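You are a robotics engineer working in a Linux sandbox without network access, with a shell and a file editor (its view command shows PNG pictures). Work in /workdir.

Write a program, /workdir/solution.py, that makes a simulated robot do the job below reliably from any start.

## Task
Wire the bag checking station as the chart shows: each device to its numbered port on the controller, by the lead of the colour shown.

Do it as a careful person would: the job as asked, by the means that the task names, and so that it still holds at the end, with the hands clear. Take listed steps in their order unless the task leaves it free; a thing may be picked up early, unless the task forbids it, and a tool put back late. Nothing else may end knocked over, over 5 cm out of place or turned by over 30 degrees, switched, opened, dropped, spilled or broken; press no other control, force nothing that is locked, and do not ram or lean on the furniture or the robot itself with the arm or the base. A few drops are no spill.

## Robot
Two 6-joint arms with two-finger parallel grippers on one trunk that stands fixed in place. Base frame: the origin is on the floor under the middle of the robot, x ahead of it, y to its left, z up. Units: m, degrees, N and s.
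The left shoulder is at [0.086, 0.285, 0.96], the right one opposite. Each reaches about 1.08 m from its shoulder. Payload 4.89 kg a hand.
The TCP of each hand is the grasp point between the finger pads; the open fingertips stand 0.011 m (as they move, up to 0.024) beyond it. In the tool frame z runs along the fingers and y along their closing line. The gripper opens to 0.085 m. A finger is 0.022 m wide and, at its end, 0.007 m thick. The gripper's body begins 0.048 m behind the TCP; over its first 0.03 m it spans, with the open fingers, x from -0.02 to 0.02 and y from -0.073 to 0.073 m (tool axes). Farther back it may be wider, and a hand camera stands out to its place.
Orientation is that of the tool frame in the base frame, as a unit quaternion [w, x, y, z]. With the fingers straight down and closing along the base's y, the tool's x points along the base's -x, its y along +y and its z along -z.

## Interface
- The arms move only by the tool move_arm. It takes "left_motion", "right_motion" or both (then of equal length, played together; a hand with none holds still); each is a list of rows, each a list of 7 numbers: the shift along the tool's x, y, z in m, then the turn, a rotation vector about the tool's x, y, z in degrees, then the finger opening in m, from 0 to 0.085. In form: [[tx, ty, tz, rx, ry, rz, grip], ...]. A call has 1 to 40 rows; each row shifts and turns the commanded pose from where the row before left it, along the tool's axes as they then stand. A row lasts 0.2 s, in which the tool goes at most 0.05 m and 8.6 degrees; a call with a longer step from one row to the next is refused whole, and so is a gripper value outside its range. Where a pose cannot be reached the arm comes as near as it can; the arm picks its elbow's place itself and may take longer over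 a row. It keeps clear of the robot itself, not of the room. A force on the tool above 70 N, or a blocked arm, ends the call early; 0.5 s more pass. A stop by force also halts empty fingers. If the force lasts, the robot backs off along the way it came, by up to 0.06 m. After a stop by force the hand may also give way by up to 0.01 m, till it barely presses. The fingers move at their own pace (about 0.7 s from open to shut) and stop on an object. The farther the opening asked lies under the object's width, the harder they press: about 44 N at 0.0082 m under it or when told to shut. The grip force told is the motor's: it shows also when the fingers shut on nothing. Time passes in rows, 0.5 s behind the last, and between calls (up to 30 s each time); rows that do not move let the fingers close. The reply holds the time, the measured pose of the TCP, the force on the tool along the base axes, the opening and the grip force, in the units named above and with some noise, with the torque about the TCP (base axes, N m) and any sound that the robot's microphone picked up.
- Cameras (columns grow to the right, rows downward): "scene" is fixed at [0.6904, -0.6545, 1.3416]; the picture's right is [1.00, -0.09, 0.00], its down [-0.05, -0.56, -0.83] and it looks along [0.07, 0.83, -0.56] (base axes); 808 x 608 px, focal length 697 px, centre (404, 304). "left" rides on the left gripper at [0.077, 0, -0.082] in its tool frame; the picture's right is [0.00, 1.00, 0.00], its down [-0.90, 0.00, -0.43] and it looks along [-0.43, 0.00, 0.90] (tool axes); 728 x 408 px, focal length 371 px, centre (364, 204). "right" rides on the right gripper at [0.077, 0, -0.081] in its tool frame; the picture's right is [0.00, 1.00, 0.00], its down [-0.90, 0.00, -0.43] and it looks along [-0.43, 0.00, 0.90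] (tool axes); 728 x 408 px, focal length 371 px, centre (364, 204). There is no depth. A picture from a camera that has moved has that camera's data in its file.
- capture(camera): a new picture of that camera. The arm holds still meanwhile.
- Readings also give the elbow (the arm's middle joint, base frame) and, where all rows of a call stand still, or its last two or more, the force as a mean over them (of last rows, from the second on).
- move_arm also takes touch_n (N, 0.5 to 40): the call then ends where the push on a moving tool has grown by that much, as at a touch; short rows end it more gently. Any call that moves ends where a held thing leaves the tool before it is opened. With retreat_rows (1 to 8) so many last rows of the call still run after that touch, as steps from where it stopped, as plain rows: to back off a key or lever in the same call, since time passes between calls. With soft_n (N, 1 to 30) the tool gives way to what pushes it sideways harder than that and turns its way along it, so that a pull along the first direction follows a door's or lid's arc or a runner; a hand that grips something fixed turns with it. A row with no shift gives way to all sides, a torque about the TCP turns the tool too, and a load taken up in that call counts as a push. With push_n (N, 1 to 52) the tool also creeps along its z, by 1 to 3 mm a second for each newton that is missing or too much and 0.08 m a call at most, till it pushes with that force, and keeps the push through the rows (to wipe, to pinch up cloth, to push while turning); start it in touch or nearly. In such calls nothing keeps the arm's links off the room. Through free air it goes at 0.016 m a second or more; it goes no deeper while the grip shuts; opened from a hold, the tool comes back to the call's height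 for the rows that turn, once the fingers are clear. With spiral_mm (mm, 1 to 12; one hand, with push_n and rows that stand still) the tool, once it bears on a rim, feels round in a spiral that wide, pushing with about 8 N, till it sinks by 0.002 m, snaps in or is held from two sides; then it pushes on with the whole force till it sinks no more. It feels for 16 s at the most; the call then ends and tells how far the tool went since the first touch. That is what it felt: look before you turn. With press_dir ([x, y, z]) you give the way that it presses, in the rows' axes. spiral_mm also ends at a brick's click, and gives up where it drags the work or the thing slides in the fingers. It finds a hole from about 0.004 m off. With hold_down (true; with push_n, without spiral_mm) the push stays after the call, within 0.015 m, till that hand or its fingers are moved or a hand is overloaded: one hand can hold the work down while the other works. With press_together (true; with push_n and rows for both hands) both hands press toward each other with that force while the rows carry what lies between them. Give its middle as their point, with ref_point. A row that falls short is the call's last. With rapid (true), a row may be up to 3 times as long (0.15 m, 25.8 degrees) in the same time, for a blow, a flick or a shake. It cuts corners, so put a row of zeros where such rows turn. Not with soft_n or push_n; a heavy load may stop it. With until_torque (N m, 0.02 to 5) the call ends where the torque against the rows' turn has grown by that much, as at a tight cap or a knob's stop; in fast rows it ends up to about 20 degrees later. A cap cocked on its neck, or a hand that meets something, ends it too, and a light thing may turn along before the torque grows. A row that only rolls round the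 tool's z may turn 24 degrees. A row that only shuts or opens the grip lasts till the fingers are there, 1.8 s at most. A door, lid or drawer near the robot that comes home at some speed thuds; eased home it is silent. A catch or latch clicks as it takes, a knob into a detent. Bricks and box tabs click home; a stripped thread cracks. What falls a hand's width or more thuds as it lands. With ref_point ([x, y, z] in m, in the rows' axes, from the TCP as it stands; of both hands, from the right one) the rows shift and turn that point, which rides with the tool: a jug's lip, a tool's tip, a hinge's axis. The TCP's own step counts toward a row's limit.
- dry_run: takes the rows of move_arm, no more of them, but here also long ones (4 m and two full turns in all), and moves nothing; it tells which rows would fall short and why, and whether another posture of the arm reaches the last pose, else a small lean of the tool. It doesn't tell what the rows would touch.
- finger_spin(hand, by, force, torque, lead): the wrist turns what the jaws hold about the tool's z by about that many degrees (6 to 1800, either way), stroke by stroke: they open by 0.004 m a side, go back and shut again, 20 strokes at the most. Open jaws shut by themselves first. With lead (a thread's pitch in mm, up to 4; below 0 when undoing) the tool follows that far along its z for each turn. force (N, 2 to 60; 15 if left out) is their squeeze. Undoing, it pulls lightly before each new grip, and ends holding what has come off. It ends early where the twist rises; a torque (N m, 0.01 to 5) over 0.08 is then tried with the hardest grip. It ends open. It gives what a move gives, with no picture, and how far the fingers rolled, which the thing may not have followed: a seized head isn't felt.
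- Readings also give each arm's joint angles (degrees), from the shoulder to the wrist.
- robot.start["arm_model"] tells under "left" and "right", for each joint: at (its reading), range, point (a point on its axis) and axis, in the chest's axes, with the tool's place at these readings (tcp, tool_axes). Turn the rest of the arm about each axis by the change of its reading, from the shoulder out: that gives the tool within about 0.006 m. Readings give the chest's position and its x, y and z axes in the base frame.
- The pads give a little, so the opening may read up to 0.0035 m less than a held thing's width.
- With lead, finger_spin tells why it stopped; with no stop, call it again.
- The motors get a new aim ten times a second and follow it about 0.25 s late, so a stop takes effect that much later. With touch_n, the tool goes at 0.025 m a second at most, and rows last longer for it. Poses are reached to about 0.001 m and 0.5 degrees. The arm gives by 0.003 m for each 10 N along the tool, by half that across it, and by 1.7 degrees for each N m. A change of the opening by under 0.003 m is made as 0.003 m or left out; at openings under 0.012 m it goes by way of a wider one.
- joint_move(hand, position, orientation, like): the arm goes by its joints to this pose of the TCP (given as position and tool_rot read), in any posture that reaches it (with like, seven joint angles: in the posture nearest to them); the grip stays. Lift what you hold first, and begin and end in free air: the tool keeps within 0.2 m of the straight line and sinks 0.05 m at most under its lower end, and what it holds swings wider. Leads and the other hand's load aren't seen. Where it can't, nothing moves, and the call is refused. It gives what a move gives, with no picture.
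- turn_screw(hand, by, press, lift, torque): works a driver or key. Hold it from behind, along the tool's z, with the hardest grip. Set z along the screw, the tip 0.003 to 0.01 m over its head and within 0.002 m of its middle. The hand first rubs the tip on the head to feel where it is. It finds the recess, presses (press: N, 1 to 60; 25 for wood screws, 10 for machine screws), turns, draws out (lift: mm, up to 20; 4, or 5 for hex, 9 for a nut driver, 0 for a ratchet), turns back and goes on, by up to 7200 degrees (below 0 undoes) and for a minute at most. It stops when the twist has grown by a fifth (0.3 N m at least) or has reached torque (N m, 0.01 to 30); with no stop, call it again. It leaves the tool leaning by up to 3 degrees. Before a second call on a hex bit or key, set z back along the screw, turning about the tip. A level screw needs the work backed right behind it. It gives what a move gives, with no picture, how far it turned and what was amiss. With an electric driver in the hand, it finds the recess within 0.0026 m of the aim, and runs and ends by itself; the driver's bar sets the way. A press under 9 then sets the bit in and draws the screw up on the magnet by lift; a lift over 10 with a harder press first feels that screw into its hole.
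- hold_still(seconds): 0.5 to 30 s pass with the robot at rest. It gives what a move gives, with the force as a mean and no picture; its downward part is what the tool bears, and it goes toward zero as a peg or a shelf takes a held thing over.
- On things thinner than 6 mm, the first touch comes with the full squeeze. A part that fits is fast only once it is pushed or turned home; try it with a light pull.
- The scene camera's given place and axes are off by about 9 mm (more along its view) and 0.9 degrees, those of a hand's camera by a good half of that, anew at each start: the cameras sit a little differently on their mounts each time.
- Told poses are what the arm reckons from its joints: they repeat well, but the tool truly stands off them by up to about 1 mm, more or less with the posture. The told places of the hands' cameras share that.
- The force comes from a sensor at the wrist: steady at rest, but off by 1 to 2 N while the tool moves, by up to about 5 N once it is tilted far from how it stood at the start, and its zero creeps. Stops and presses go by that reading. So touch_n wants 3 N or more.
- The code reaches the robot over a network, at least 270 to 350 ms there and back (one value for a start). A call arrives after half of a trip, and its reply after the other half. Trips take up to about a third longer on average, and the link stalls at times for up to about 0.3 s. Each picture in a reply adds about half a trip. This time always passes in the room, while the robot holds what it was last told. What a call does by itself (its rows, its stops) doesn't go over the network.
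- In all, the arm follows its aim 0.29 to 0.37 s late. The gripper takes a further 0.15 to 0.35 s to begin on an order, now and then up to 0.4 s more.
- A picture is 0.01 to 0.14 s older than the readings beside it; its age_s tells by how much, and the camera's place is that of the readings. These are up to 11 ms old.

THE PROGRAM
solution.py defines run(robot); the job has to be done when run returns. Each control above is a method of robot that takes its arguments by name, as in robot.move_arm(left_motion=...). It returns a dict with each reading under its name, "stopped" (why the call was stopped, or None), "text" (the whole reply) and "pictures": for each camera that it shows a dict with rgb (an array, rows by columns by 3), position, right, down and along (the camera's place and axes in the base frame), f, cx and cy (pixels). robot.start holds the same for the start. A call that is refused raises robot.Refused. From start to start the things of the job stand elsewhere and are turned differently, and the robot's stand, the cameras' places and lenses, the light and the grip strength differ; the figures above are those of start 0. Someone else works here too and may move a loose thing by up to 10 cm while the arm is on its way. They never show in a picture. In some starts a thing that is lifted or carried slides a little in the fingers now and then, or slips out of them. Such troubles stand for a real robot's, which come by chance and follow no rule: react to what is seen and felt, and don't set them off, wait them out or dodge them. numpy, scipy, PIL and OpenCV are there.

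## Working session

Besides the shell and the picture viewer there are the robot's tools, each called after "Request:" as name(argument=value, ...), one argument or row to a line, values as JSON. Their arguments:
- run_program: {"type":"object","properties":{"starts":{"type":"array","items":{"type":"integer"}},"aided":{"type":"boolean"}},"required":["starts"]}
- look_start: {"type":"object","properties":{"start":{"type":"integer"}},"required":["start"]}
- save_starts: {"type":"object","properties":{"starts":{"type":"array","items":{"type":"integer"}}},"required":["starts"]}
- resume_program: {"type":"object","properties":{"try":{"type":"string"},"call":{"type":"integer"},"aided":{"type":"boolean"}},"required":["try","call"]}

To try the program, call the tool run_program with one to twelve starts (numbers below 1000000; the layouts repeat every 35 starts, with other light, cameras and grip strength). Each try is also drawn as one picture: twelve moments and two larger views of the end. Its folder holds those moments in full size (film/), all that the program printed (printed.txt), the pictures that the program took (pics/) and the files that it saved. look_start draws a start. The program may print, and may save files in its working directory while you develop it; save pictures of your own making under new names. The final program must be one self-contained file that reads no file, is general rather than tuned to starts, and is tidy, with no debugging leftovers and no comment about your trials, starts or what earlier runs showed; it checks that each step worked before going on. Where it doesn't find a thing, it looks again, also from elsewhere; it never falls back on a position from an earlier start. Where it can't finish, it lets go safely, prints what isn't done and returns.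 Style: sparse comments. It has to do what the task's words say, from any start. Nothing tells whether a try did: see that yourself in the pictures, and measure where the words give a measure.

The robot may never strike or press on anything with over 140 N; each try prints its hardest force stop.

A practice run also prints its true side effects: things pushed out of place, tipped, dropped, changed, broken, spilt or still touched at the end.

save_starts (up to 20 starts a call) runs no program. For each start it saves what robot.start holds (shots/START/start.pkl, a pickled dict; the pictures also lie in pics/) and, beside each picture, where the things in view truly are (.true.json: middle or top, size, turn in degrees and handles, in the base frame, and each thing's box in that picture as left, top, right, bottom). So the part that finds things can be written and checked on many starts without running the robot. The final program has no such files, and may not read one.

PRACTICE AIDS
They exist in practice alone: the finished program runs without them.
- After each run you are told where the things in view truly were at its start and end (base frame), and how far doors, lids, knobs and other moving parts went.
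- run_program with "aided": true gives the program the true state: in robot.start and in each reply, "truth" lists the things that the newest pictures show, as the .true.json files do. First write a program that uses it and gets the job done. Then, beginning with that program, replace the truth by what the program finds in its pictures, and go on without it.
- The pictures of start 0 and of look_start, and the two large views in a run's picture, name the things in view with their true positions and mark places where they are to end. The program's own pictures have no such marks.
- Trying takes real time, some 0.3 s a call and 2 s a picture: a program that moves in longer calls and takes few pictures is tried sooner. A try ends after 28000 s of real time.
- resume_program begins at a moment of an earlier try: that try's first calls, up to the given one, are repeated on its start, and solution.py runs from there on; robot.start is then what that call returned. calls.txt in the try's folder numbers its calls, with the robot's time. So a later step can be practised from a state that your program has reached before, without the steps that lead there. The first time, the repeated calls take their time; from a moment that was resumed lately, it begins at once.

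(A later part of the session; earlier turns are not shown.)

Request:
run_program(
  starts=[180,181,182,183,184,185,186,187,188,191,192,193],
)

```text
start 180: the program ran to its end; ended at 647 s after 303 calls; force stops 0; side effects: none; picture: runs/037_start180/film.png
truly, at the start (base frame, m): blue lead middle [0.706, 0.308, 0.743]; blue plug middle [0.688, 0.172, 0.747], turned -178.0 degrees; blue plug middle [0.736, 0.174, 0.747], turned -178.0 degrees; yellow lead middle [0.682, -0.139, 0.743]; yellow plug middle [0.653, 0.024, 0.747], turned 2.0 degrees; yellow plug middle [0.701, 0.025, 0.747], turned 2.0 degrees; red lead middle [0.813, 0.29, 0.743]; red plug middle [0.797, 0.126, 0.747], turned -177.0 degrees; red plug middle [0.845, 0.128, 0.747], turned -177.0 degrees; green lead middle [0.79, -0.09, 0.743]; green plug middle [0.816, 0.044, 0.747], turned -21.0 degrees; green plug middle [0.861, 0.027, 0.747], turned -21.0 degrees
truly, at the end (base frame, m): blue lead middle [0.741, 0.259, 0.76]; blue plug middle [0.872, 0.185, 0.778], turned -90.0 degrees; blue plug middle [0.872, 0.315, 0.778], turned -90.0 degrees; yellow lead middle [0.739, -0.051, 0.757]; yellow plug middle [0.871, 0.135, 0.779], turned -90.0 degrees; yellow plug middle [0.87, -0.235, 0.777], turned -90.0 degrees; red lead middle [0.74, 0.269, 0.756]; red plug middle [0.87, 0.085, 0.778], turned -90.0 degrees; red plug middle [0.87, 0.455, 0.778], turned -90.0 degrees; green lead middle [0.741, -0.028, 0.759]; green plug middle [0.872, 0.034, 0.778], turned -87.0 degrees; green plug middle [0.872, -0.095, 0.778], turned -91.0 degrees

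start 181: the program ran to its end; ended at 692 s after 319 calls; force stops 0; side effects: none; picture: runs/037_start181/film.png
truly, at the start (base frame, m): blue lead middle [0.776, 0.292, 0.743]; blue plug middle [0.696, 0.18, 0.747], turned 154.0 degrees; blue plug middle [0.739, 0.159, 0.747], turned 154.0 degrees; yellow lead middle [0.598, -0.078, 0.731]; yellow plug middle [0.656, 0.075, 0.747], turned -33.0 degrees; yellow plug middle [0.698, 0.049, 0.747], turned -32.0 degrees; red lead middle [0.86, 0.343, 0.743]; red plug middle [0.827, 0.202, 0.747], turned 144.0 degrees; red plug middle [0.866, 0.174, 0.747], turned 145.0 degrees; green lead middle [0.849, -0.176, 0.743]; green plug middle [0.816, -0.045, 0.747], turned 6.0 degrees; green plug middle [0.864, -0.039, 0.747], turned 6.0 degrees
truly, at the end (base frame, m): blue lead middle [0.751, 0.268, 0.756]; blue plug middle [0.872, 0.185, 0.778], turned -90.0 degrees; blue plug middle [0.872, 0.315, 0.778], turned -90.0 degrees; yellow lead middle [0.74, -0.052, 0.756]; yellow plug middle [0.87, 0.134, 0.778], turned -89.0 degrees; yellow plug middle [0.871, -0.235, 0.778], turned -91.0 degrees; red lead middle [0.779, 0.273, 0.762]; red plug middle [0.87, 0.455, 0.778], turned -89.0 degrees; red plug middle [0.871, 0.085, 0.778], turned -91.0 degrees; green lead middle [0.743, -0.041, 0.758]; green plug middle [0.872, 0.035, 0.778], turned -90.0 degrees; green plug middle [0.872, -0.095, 0.778], turned -90.0 degrees

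start 182: the program ran to its end; ended at 525 s after 260 calls; force stops 0; side effects: none; picture: runs/037_start182/film.png
truly, at the start (base frame, m): blue lead middle [0.629, 0.309, 0.743]; blue plug middle [0.695, 0.189, 0.747], turned -141.0 degrees; blue plug middle [0.732, 0.219, 0.747], turned -141.0 degrees; yellow lead middle [0.65, -0.157, 0.743]; yellow plug middle [0.656, 0.008, 0.747], turned -11.0 degrees; yellow plug middle [0.703, -0.001, 0.747], turned -11.0 degrees; red lead middle [0.786, 0.415, 0.743]; red plug middle [0.783, 0.25, 0.747], turned -173.0 degrees; red plug middle [0.831, 0.256, 0.747], turned -173.0 degrees; green lead middle [0.809, -0.153, 0.743]; green plug middle [0.754, -0.028, 0.747], turned 14.0 degrees; green plug middle [0.801, -0.017, 0.747], turned 14.0 degrees
truly, at the end (base frame, m): blue lead middle [0.741, 0.261, 0.759]; blue plug middle [0.872, 0.185, 0.777], turned -90.0 degrees; blue plug middle [0.872, 0.315, 0.778], turned -91.0 degrees; yellow lead middle [0.74, -0.048, 0.756]; yellow plug middle [0.871, 0.135, 0.778], turned -90.0 degrees; yellow plug middle [0.87, -0.235, 0.778], turned -91.0 degrees; red lead middle [0.74, 0.268, 0.756]; red plug middle [0.871, 0.085, 0.778], turned -90.0 degrees; red plug middle [0.871, 0.455, 0.778], turned -89.0 degrees; green lead middle [0.743, -0.042, 0.759]; green plug middle [0.872, 0.035, 0.778], turned -90.0 degrees; green plug middle [0.872, -0.095, 0.778], turned -90.0 degrees

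start 183: the program ran to its end; ended at 753 s after 343 calls; force stops 0; side effects: none; picture: runs/037_start183/film.png
truly, at the start (base frame, m): blue lead middle [0.76, 0.204, 0.743]; blue plug middle [0.673, 0.098, 0.747], turned 150.0 degrees; blue plug middle [0.715, 0.074, 0.747], turned 150.0 degrees; yellow lead middle [0.62, -0.153, 0.741]; yellow plug middle [0.679, 0.001, 0.747], turned -30.0 degrees; yellow plug middle [0.721, -0.023, 0.747], turned -30.0 degrees; red lead middle [0.833, 0.346, 0.743]; red plug middle [0.771, 0.202, 0.747], turned 154.0 degrees; red plug middle [0.814, 0.181, 0.747], turned 154.0 degrees; green lead middle [0.844, -0.176, 0.743]; green plug middle [0.786, -0.059, 0.747], turned 27.0 degrees; green plug middle [0.828, -0.037, 0.747], turned 27.0 degrees
truly, at the end (base frame, m): blue lead middle [0.758, 0.287, 0.759]; blue plug middle [0.871, 0.186, 0.778], turned -91.0 degrees; blue plug middle [0.871, 0.314, 0.778], turned -87.0 degrees; yellow lead middle [0.74, -0.05, 0.756]; yellow plug middle [0.871, 0.135, 0.778], turned -90.0 degrees; yellow plug middle [0.871, -0.235, 0.778], turned -91.0 degrees; red lead middle [0.778, 0.286, 0.766]; red plug middle [0.871, 0.455, 0.778], turned -90.0 degrees; red plug middle [0.871, 0.085, 0.778], turned -91.0 degrees; green lead middle [0.742, -0.027, 0.757]; green plug middle [0.872, 0.035, 0.778], turned -90.0 degrees; green plug middle [0.872, -0.095, 0.778], turned -90.0 degrees
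green lead: a pose was not reached
green lead: the fingers came down on something
green lead: the fingers came down on something

start 184: the program ran to its end; ended at 594 s after 286 calls; force stops 0; side effects: none; picture: runs/037_start184/film.png
truly, at the start (base frame, m): blue lead middle [0.682, 0.39, 0.743]; blue plug middle [0.691, 0.253, 0.747], turned -166.0 degrees; blue plug middle [0.738, 0.265, 0.747], turned -166.0 degrees; yellow lead middle [0.663, -0.071, 0.743]; yellow plug middle [0.637, 0.092, 0.747], turned 1.0 degrees; yellow plug middle [0.685, 0.093, 0.747], turned 1.0 degrees; red lead middle [0.827, 0.35, 0.743]; red plug middle [0.808, 0.186, 0.747], turned -178.0 degrees; red plug middle [0.856, 0.187, 0.747], turned -178.0 degrees; green lead middle [0.832, -0.139, 0.743]; green plug middle [0.764, -0.023, 0.747], turned 24.0 degrees; green plug middle [0.808, -0.003, 0.747], turned 24.0 degrees
truly, at the end (base frame, m): blue lead middle [0.742, 0.242, 0.757]; blue plug middle [0.872, 0.184, 0.777], turned -88.0 degrees; blue plug middle [0.872, 0.315, 0.778], turned -90.0 degrees; yellow lead middle [0.739, -0.049, 0.757]; yellow plug middle [0.871, 0.135, 0.778], turned -89.0 degrees; yellow plug middle [0.87, -0.235, 0.778], turned -90.0 degrees; red lead middle [0.74, 0.271, 0.757]; red plug middle [0.871, 0.085, 0.778], turned -90.0 degrees; red plug middle [0.871, 0.455, 0.778], turned -89.0 degrees; green lead middle [0.742, -0.036, 0.758]; green plug middle [0.872, 0.035, 0.778], turned -90.0 degrees; green plug middle [0.872, -0.095, 0.778], turned -90.0 degrees
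blue lead: the fingers came down on something

start 185: the program ran to its end; ended at 666 s after 318 calls; force stops 0; side effects: none; picture: runs/037_start185/film.png
truly, at the start (base frame, m): blue lead middle [0.629, 0.313, 0.743]; blue plug middle [0.686, 0.188, 0.747], turned -145.0 degrees; blue plug middle [0.725, 0.216, 0.747], turned -145.0 degrees; yellow lead middle [0.758, -0.085, 0.743]; yellow plug middle [0.676, 0.057, 0.747], turned 23.0 degrees; yellow plug middle [0.719, 0.076, 0.747], turned 15.0 degrees; red lead middle [0.838, 0.34, 0.743]; red plug middle [0.812, 0.185, 0.747], turned 165.0 degrees; red plug middle [0.858, 0.172, 0.747], turned 165.0 degrees; green lead middle [0.805, -0.083, 0.745]; green plug middle [0.773, 0.049, 0.747], turned 3.0 degrees; green plug middle [0.815, 0.053, 0.747], turned 4.0 degrees
truly, at the end (base frame, m): blue lead middle [0.741, 0.258, 0.759]; blue plug middle [0.871, 0.185, 0.778], turned -90.0 degrees; blue plug middle [0.872, 0.315, 0.778], turned -90.0 degrees; yellow lead middle [0.742, -0.049, 0.76]; yellow plug middle [0.87, 0.135, 0.779], turned -90.0 degrees; yellow plug middle [0.87, -0.235, 0.779], turned -90.0 degrees; red lead middle [0.741, 0.262, 0.758]; red plug middle [0.87, 0.085, 0.779], turned -91.0 degrees; red plug middle [0.87, 0.455, 0.778], turned -89.0 degrees; green lead middle [0.741, -0.031, 0.758]; green plug middle [0.872, 0.034, 0.778], turned -88.0 degrees; green plug middle [0.872, -0.095, 0.778], turned -90.0 degrees

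start 186: the program ran to its end; ended at 674 s after 314 calls; force stops 0; side effects: none; picture: runs/037_start186/film.png
truly, at the start (base frame, m): blue lead middle [0.635, 0.366, 0.743]; blue plug middle [0.65, 0.229, 0.747], turned -164.0 degrees; blue plug middle [0.696, 0.243, 0.747], turned -164.0 degrees; yellow lead middle [0.762, -0.134, 0.743]; yellow plug middle [0.668, 0.002, 0.747], turned 26.0 degrees; yellow plug middle [0.712, 0.023, 0.747], turned 26.0 degrees; red lead middle [0.734, 0.373, 0.743]; red plug middle [0.759, 0.21, 0.747], turned -163.0 degrees; red plug middle [0.805, 0.224, 0.747], turned -163.0 degrees; green lead middle [0.836, -0.055, 0.743]; green plug middle [0.786, 0.073, 0.747], turned 11.0 degrees; green plug middle [0.833, 0.082, 0.747], turned 11.0 degrees
truly, at the end (base frame, m): blue lead middle [0.742, 0.263, 0.76]; blue plug middle [0.872, 0.185, 0.778], turned -90.0 degrees; blue plug middle [0.872, 0.315, 0.778], turned -90.0 degrees; yellow lead middle [0.745, -0.048, 0.758]; yellow plug middle [0.87, 0.134, 0.777], turned -88.0 degrees; yellow plug middle [0.87, -0.235, 0.778], turned -91.0 degrees; red lead middle [0.74, 0.267, 0.756]; red plug middle [0.871, 0.086, 0.778], turned -92.0 degrees; red plug middle [0.87, 0.455, 0.778], turned -89.0 degrees; green lead middle [0.741, -0.035, 0.758]; green plug middle [0.872, 0.035, 0.778], turned -89.0 degrees; green plug middle [0.871, -0.095, 0.778], turned -90.0 degrees
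blue lead: the fingers came down on something

start 187: the program ran to its end; ended at 530 s after 245 calls; force stops 0; side effects: none; picture: runs/037_start187/film.png
truly, at the start (base frame, m): blue lead middle [0.659, 0.264, 0.743]; blue plug middle [0.633, 0.13, 0.747], turned 179.0 degrees; blue plug middle [0.681, 0.129, 0.747], turned 179.0 degrees; yellow lead middle [0.641, -0.188, 0.743]; yellow plug middle [0.651, -0.023, 0.747], turned -12.0 degrees; yellow plug middle [0.698, -0.033, 0.747], turned -12.0 degrees; red lead middle [0.814, 0.323, 0.743]; red plug middle [0.759, 0.167, 0.747], turned 169.0 degrees; red plug middle [0.806, 0.158, 0.747], turned 169.0 degrees; green lead middle [0.834, -0.054, 0.743]; green plug middle [0.777, 0.069, 0.747], turned 18.0 degrees; green plug middle [0.822, 0.084, 0.747], turned 18.0 degrees
truly, at the end (base frame, m): blue lead middle [0.741, 0.254, 0.76]; blue plug middle [0.871, 0.185, 0.778], turned -90.0 degrees; blue plug middle [0.872, 0.315, 0.778], turned -90.0 degrees; yellow lead middle [0.738, -0.048, 0.757]; yellow plug middle [0.87, 0.135, 0.779], turned -90.0 degrees; yellow plug middle [0.87, -0.234, 0.778], turned -94.0 degrees; red lead middle [0.741, 0.269, 0.756]; red plug middle [0.87, 0.085, 0.778], turned -91.0 degrees; red plug middle [0.871, 0.455, 0.778], turned -90.0 degrees; green lead middle [0.825, -0.122, 0.779]; green plug middle [0.872, 0.033, 0.778], turned -85.0 degrees; green plug middle [0.871, -0.097, 0.778], turned -83.0 degrees

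start 188: the program ran to its end; ended at 633 s after 283 calls; force stops 0; side effects: none; picture: runs/037_start188/film.png
truly, at the start (base frame, m): blue lead middle [0.658, 0.264, 0.743]; blue plug middle [0.635, 0.129, 0.747], turned -180.0 degrees; blue plug middle [0.683, 0.13, 0.747], turned -180.0 degrees; yellow lead middle [0.673, -0.158, 0.743]; yellow plug middle [0.652, 0.006, 0.747], turned -1.0 degrees; yellow plug middle [0.7, 0.005, 0.747], turned -1.0 degrees; red lead middle [0.822, 0.386, 0.743]; red plug middle [0.811, 0.221, 0.747], turned -175.0 degrees; red plug middle [0.859, 0.225, 0.747], turned -175.0 degrees; green lead middle [0.859, -0.097, 0.743]; green plug middle [0.818, 0.019, 0.747], turned 31.0 degrees; green plug middle [0.859, 0.043, 0.747], turned 31.0 degrees
truly, at the end (base frame, m): blue lead middle [0.741, 0.253, 0.759]; blue plug middle [0.873, 0.185, 0.778], turned -90.0 degrees; blue plug middle [0.871, 0.315, 0.778], turned -90.0 degrees; yellow lead middle [0.747, -0.048, 0.756]; yellow plug middle [0.87, 0.135, 0.779], turned -89.0 degrees; yellow plug middle [0.87, -0.235, 0.779], turned -90.0 degrees; red lead middle [0.74, 0.27, 0.756]; red plug middle [0.87, 0.085, 0.778], turned -90.0 degrees; red plug middle [0.871, 0.455, 0.778], turned -90.0 degrees; green lead middle [0.747, -0.054, 0.757]; green plug middle [0.872, 0.034, 0.778], turned -87.0 degrees; green plug middle [0.872, -0.096, 0.778], turned -88.0 degrees

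start 191: the program ran to its end; ended at 740 s after 342 calls; force stops 0; side effects: none; picture: runs/037_start191/film.png
truly, at the start (base frame, m): blue lead middle [0.65, 0.364, 0.743]; blue plug middle [0.69, 0.233, 0.747], turned -153.0 degrees; blue plug middle [0.732, 0.255, 0.747], turned -153.0 degrees; yellow lead middle [0.748, -0.199, 0.743]; yellow plug middle [0.688, -0.045, 0.747], turned 13.0 degrees; yellow plug middle [0.735, -0.034, 0.747], turned 13.0 degrees; red lead middle [0.771, 0.286, 0.743]; red plug middle [0.782, 0.122, 0.747], turned -168.0 degrees; red plug middle [0.829, 0.132, 0.747], turned -168.0 degrees; green lead middle [0.845, -0.169, 0.743]; green plug middle [0.789, -0.05, 0.747], turned 26.0 degrees; green plug middle [0.833, -0.03, 0.747], turned 26.0 degrees
truly, at the end (base frame, m): blue lead middle [0.742, 0.257, 0.757]; blue plug middle [0.871, 0.185, 0.778], turned -90.0 degrees; blue plug middle [0.872, 0.315, 0.778], turned -90.0 degrees; yellow lead middle [0.739, -0.05, 0.756]; yellow plug middle [0.87, 0.135, 0.779], turned -89.0 degrees; yellow plug middle [0.87, -0.235, 0.778], turned -90.0 degrees; red lead middle [0.768, 0.27, 0.761]; red plug middle [0.871, 0.455, 0.778], turned -89.0 degrees; red plug middle [0.87, 0.085, 0.778], turned -91.0 degrees; green lead middle [0.771, -0.053, 0.767]; green plug middle [0.871, -0.094, 0.779], turned -94.0 degrees; green plug middle [0.871, 0.034, 0.778], turned -86.0 degrees
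blue lead: there is no room to take the plug
blue lead: there is no room to take the plug

start 192: the program ran to its end; ended at 615 s after 285 calls; force stops 0; side effects: none; picture: runs/037_start192/film.png
truly, at the start (base frame, m): blue lead middle [0.688, 0.257, 0.743]; blue plug middle [0.709, 0.122, 0.747], turned -161.0 degrees; blue plug middle [0.754, 0.138, 0.747], turned -161.0 degrees; yellow lead middle [0.617, -0.144, 0.74]; yellow plug middle [0.69, 0.004, 0.747], turned -35.0 degrees; yellow plug middle [0.729, -0.023, 0.747], turned -35.0 degrees; red lead middle [0.859, 0.443, 0.743]; red plug middle [0.809, 0.302, 0.747], turned 146.0 degrees; red plug middle [0.849, 0.275, 0.747], turned 146.0 degrees; green lead middle [0.845, -0.047, 0.743]; green plug middle [0.809, 0.083, 0.747], turned 9.0 degrees; green plug middle [0.856, 0.091, 0.747], turned 9.0 degrees
truly, at the end (base frame, m): blue lead middle [0.741, 0.252, 0.759]; blue plug middle [0.871, 0.185, 0.778], turned -90.0 degrees; blue plug middle [0.872, 0.315, 0.778], turned -90.0 degrees; yellow lead middle [0.74, -0.048, 0.754]; yellow plug middle [0.871, 0.135, 0.778], turned -90.0 degrees; yellow plug middle [0.87, -0.234, 0.778], turned -93.0 degrees; red lead middle [0.771, 0.271, 0.758]; red plug middle [0.871, 0.085, 0.778], turned -90.0 degrees; green lead middle [0.825, -0.122, 0.778]; green plug middle [0.872, 0.033, 0.778], turned -84.0 degrees; green plug middle [0.872, -0.097, 0.778], turned -84.0 degrees

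start 193: the program ran to its end; ended at 697 s after 335 calls; force stops 0; side effects: none; picture: runs/037_start193/film.png
truly, at the start (base frame, m): blue lead middle [0.685, 0.255, 0.743]; blue plug middle [0.696, 0.119, 0.747], turned -166.0 degrees; blue plug middle [0.742, 0.131, 0.747], turned -166.0 degrees; yellow lead middle [0.732, -0.211, 0.743]; yellow plug middle [0.734, -0.046, 0.747], turned -9.0 degrees; yellow plug middle [0.782, -0.053, 0.747], turned -9.0 degrees; red lead middle [0.831, 0.438, 0.743]; red plug middle [0.801, 0.284, 0.747], turned 163.0 degrees; red plug middle [0.847, 0.27, 0.747], turned 163.0 degrees; green lead middle [0.797, -0.121, 0.744]; green plug middle [0.818, 0.018, 0.747], turned -35.0 degrees; green plug middle [0.857, -0.01, 0.747], turned -35.0 degrees
truly, at the end (base frame, m): blue lead middle [0.742, 0.258, 0.759]; blue plug middle [0.873, 0.185, 0.778], turned -90.0 degrees; blue plug middle [0.872, 0.315, 0.778], turned -90.0 degrees; yellow lead middle [0.74, -0.05, 0.754]; yellow plug middle [0.87, 0.135, 0.778], turned -89.0 degrees; yellow plug middle [0.871, -0.235, 0.778], turned -90.0 degrees; red lead middle [0.74, 0.263, 0.757]; red plug middle [0.871, 0.086, 0.778], turned -92.0 degrees; red plug middle [0.87, 0.455, 0.778], turned -90.0 degrees; green lead middle [0.752, -0.035, 0.758]; green plug middle [0.872, -0.095, 0.778], turned -90.0 degrees; green plug middle [0.872, 0.035, 0.778], turned -90.0 degrees
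yellow lead: there is no room to take the plug
yellow lead: there is no room to take the plug
blue lead: a move was stopped: stopped in row 2 (left hand): the held thing left the tool; the commanded pose is now the measured one
```

View /workdir/runs/037_start192/film.png

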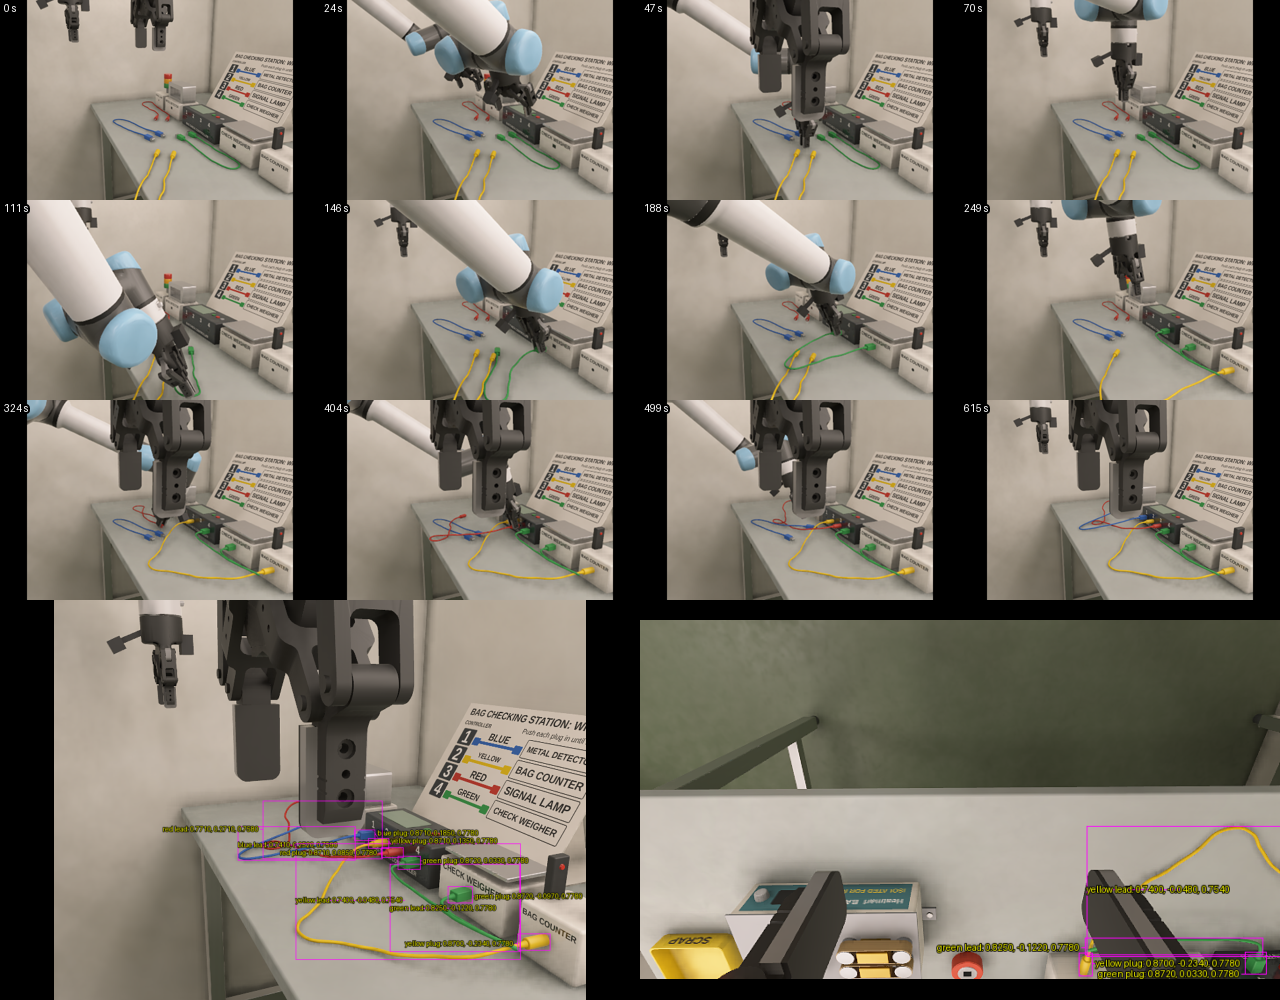

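```bash
cd /workdir; tail -22 runs/037_start192/trace.txt; ls runs/037_start192 runs/037_start192/film; for s in 180 181 182 183 184 185 186 187 188 191 192 193; do echo $s $(grep -c STEP runs/037_start$s/trace.txt) $(grep stands_out runs/037_start$s/trace.txt | sed 's/.*-> //' | tr '\n' ' '); done
```

```text
258   sight_port  -> [0.8857, 0.186, 0.7773] 
260   feel  -> False [0.8504 0.1851 0.7982] F[-2.0, 0.2, -2.5]
261   play 36 [0.8539 0.1847 0.7982] [-3.8, 1.1, -3.5] None 
262   play 36 [0.8597 0.1849 0.7985] [-9.5, 0.2, -2.0] snap 
263   grip left 0.0280 -> None (0.0279, 0.0)
266   plug_in_port  -> r(0.8712,0.4560,0.7772 h1 p-1 r0 f0.98) 
266   stands_out left r(0.8713,0.4561,0.7772 h0 p0 r0 f0.00) -> 0.0001 
268   plug_in_port  -> b(0.8715,0.3160,0.7771 h0 p-1 r-0 f0.98) 
268   stands_out left b(0.8715,0.3160,0.7771 h0 p0 r0 f0.00) -> -0.0000 
270   plug_in_port  -> b(0.8707,0.1861,0.7773 h-0 p-0 r-0 f0.99) 
270   stands_out left b(0.8717,0.1859,0.7773 h0 p0 r0 f0.00) -> 0.0011 
272   plug_in_port  -> y(0.8719,0.1360,0.7770 h0 p-0 r0 f1.00) 
272   stands_out left y(0.8718,0.1359,0.7770 h0 p0 r0 f0.00) -> -0.0000 
274   plug_in_port  -> r(0.8718,0.0862,0.7771 h-0 p0 r-0 f0.99) 
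274   stands_out left r(0.8719,0.0859,0.7771 h0 p0 r0 f0.00) -> 0.0001 
277   plug_in_port  -> g(0.8695,0.0327,0.7779 h6 p-0 r0 f0.99) 
277   stands_out right g(0.8700,0.0352,0.7779 h0 p0 r0 f0.00) -> 0.0005 
279   plug_in_port  -> g(0.8696,-0.0969,0.7775 h5 p-1 r-1 f0.97) 
279   stands_out right g(0.8700,-0.0949,0.7775 h0 p0 r0 f0.00) -> 0.0005 
282   plug_in_port  -> y(0.8692,-0.2341,0.7776 h-3 p-1 r-0 f0.97) 
282   stands_out right y(0.8701,-0.2347,0.7776 h0 p0 r0 f0.00) -> 0.0008 
285 END t 614.8 cpu 18.6
runs/037_start192:
calls.txt
film
film.png
log.pkl
pics
printed.txt
solution.py
state.pkl
trace.txt

runs/037_start192/film:
00_0s.png
01_24s.png
02_47s.png
03_70s.png
04_111s.png
05_146s.png
06_188s.png
07_249s.png
08_324s.png
09_404s.png
10_499s.png
11_615s.png
180 13 0.0004 0.0001 -0.0004 -0.0003 -0.0005 0.0003 0.0002 0.0008
181 14 0.0006 -0.0005 0.0002 0.0006 0.0001 -0.0003 -0.0006 -0.0001
182 10 -0.0002 0.0003 -0.0000 -0.0006 -0.0010 -0.0004 -0.0005 -0.0006
183 16 -0.0003 0.0004 0.0010 0.0002 0.0000 -0.0005 -0.0015 -0.0000
184 12 -0.0000 -0.0002 0.0012 -0.0000 -0.0000 0.0003 -0.0000 0.0008
185 14 -0.0002 -0.0004 0.0008 -0.0006 -0.0005 -0.0000 -0.0000 -0.0002
186 14 0.0006 -0.0005 -0.0001 -0.0002 -0.0004 -0.0001 0.0011 -0.0001
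187 9 -0.0002 -0.0005 0.0012 0.0005 -0.0002 -0.0001 0.0008 -0.0001
188 11 -0.0004 0.0009 -0.0006 -0.0005 0.0002 -0.0001 -0.0002 -0.0005
191 16 -0.0003 0.0001 0.0012 -0.0003 0.0001 0.0009 0.0009 0.0008
192 12 0.0001 -0.0000 0.0011 -0.0000 0.0001 0.0005 0.0005 0.0008
193 16 -0.0001 0.0002 -0.0004 0.0003 0.0002 -0.0006 -0.0000 0.0002
```

```bash
cd /workdir; grep -n "STEP\|CONNECT\|order" runs/037_start192/trace.txt | head -30; sed -n '/STEP yellow/,/STEP red/p' runs/037_start192/trace.txt | head -60; cat tools/show.py
```

```text
11: 43   order  -> green yellow red blue 
12: 43 STEP green
22: 57 STEP green
26: 63 CONNECT right g(0.7896,-0.0185,0.7467 h66 p2 r-5 f0.91) P(-0.0951,0.7773)
39: 78 STEP green
42: 84 CONNECT right g(0.7514,-0.0053,0.7467 h59 p2 r-3 f0.94) P(0.0351,0.7766)
54: 98 STEP yellow
58:104 CONNECT right y(0.7211,-0.0350,0.7467 h51 p-1 r-0 f0.95) P(-0.2356,0.7772)
70:118 STEP yellow
73:124 CONNECT left y(0.6877,0.0054,0.7466 h50 p-1 r0 f0.91) P(0.1356,0.7765)
85:139 STEP red
94:153 STEP red
103:167 STEP red
107:173 CONNECT left r(0.7269,0.2997,0.7468 h-75 p2 r-0 f0.95) P(0.0854,0.7764)
119:187 STEP red
122:193 CONNECT left r(0.7657,0.3446,0.7468 h30 p-3 r0 f0.95) P(0.4564,0.7772)
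134:207 STEP blue
143:221 STEP blue
147:227 CONNECT left b(0.8164,0.1853,0.7468 h-35 p-6 r1 f0.89) P(0.3162,0.7769)
162:244 STEP blue
165:250 CONNECT left b(0.7089,0.1258,0.7467 h-67 p3 r-2 f0.86) P(0.1858,0.7768)
 98 STEP yellow
104   find_plugs  -> y(0.7211,-0.0350,0.7467 h51 p-1 r-0 f0.95) y(0.6880,0.0048,0.7467 h52 p-0 r0 f0.58) 
104   plan_grasp  -> G(0.720,-0.037 h51 t20 w0.030 c0) 
104   plan_grasp  -> None 
104 CONNECT right y(0.7211,-0.0350,0.7467 h51 p-1 r-0 f0.95) P(-0.2356,0.7772)
106   look_again  -> y(0.7210,-0.0348,0.7464 h51 p-0 r-0 f0.99) 
106   plan_grasp  -> G(0.720,-0.036 h51 t20 w0.030 c0) 
108   feel  -> True [ 0.7148 -0.0422  0.7658] F[1.1, 0.0, 0.2]
108   come_down  -> True 
110   grip right 0.0000 -> None (0.0139, 32.3)
112   fit_held  -> y(0.8458,-0.2349,0.7764 h-0 p-0 r-0 f0.94) 
112   sight_port  -> [0.8841, -0.2347, 0.7776] 
114   feel  -> False [ 0.8522 -0.2349  0.7983] F[-1.4, 0.3, -3.3]
115   play 36 [ 0.8542 -0.2349  0.7983] [-6.1, -0.5, -0.7] None 
116   play 36 [ 0.8598 -0.2349  0.7985] [-8.9, -0.6, -0.5] snap 
117   grip right 0.0259 -> None (0.0255, 0.0)
118 STEP yellow
124   find_plugs  -> y(0.6877,0.0054,0.7466 h50 p-1 r0 f0.91) 
124   plan_grasp  -> G(0.686,0.004 h50 t20 w0.030 c0) 
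124 CONNECT left y(0.6877,0.0054,0.7466 h50 p-1 r0 f0.91) P(0.1356,0.7765)
127   look_again  -> y(0.6888,0.0065,0.7465 h50 p-1 r0 f0.99) 
127   plan_grasp  -> G(0.687,0.005 h50 t20 w0.030 c0) 
129   feel  -> True [ 0.6826 -0.0011  0.7659] F[-0.4, -0.3, 0.7]
129   come_down  -> True 
131   grip left 0.0000 -> None (0.0139, 32.0)
133   fit_held  -> y(0.8451,0.1357,0.7765 h-0 p0 r-0 f0.86) 
133   sight_port  -> [0.8858, 0.136, 0.777] 
135   feel  -> False [0.8543 0.1351 0.7977] F[-4.6, -1.8, -1.4]
136   play 36 [0.857  0.1347 0.7977] [-11.0, 0.1, 0.2] None 
137   play 36 [0.8624 0.1348 0.798 ] [-16.3, 1.1, 1.0] snap 
138   grip left 0.0259 -> None (0.0255, 0.1)
139 STEP red
exec(open('/workdir/tools/load.py').read())
ims=[]
for a in sys.argv[1:]:
    run,ks=a.split(':');R=Run(run).setup()
    for k in ks.split(','):
        v=R.before(int(k),1)[0];ims.append(label(v.rgb,f'{run[-2:]}:{v.n}'))
mont(ims,2,'/workdir/view/a.png')
```

```bash
cd /workdir; python tools/show.py 037_start192:102,122,277,279,282,104
```

```text
(no output)
```

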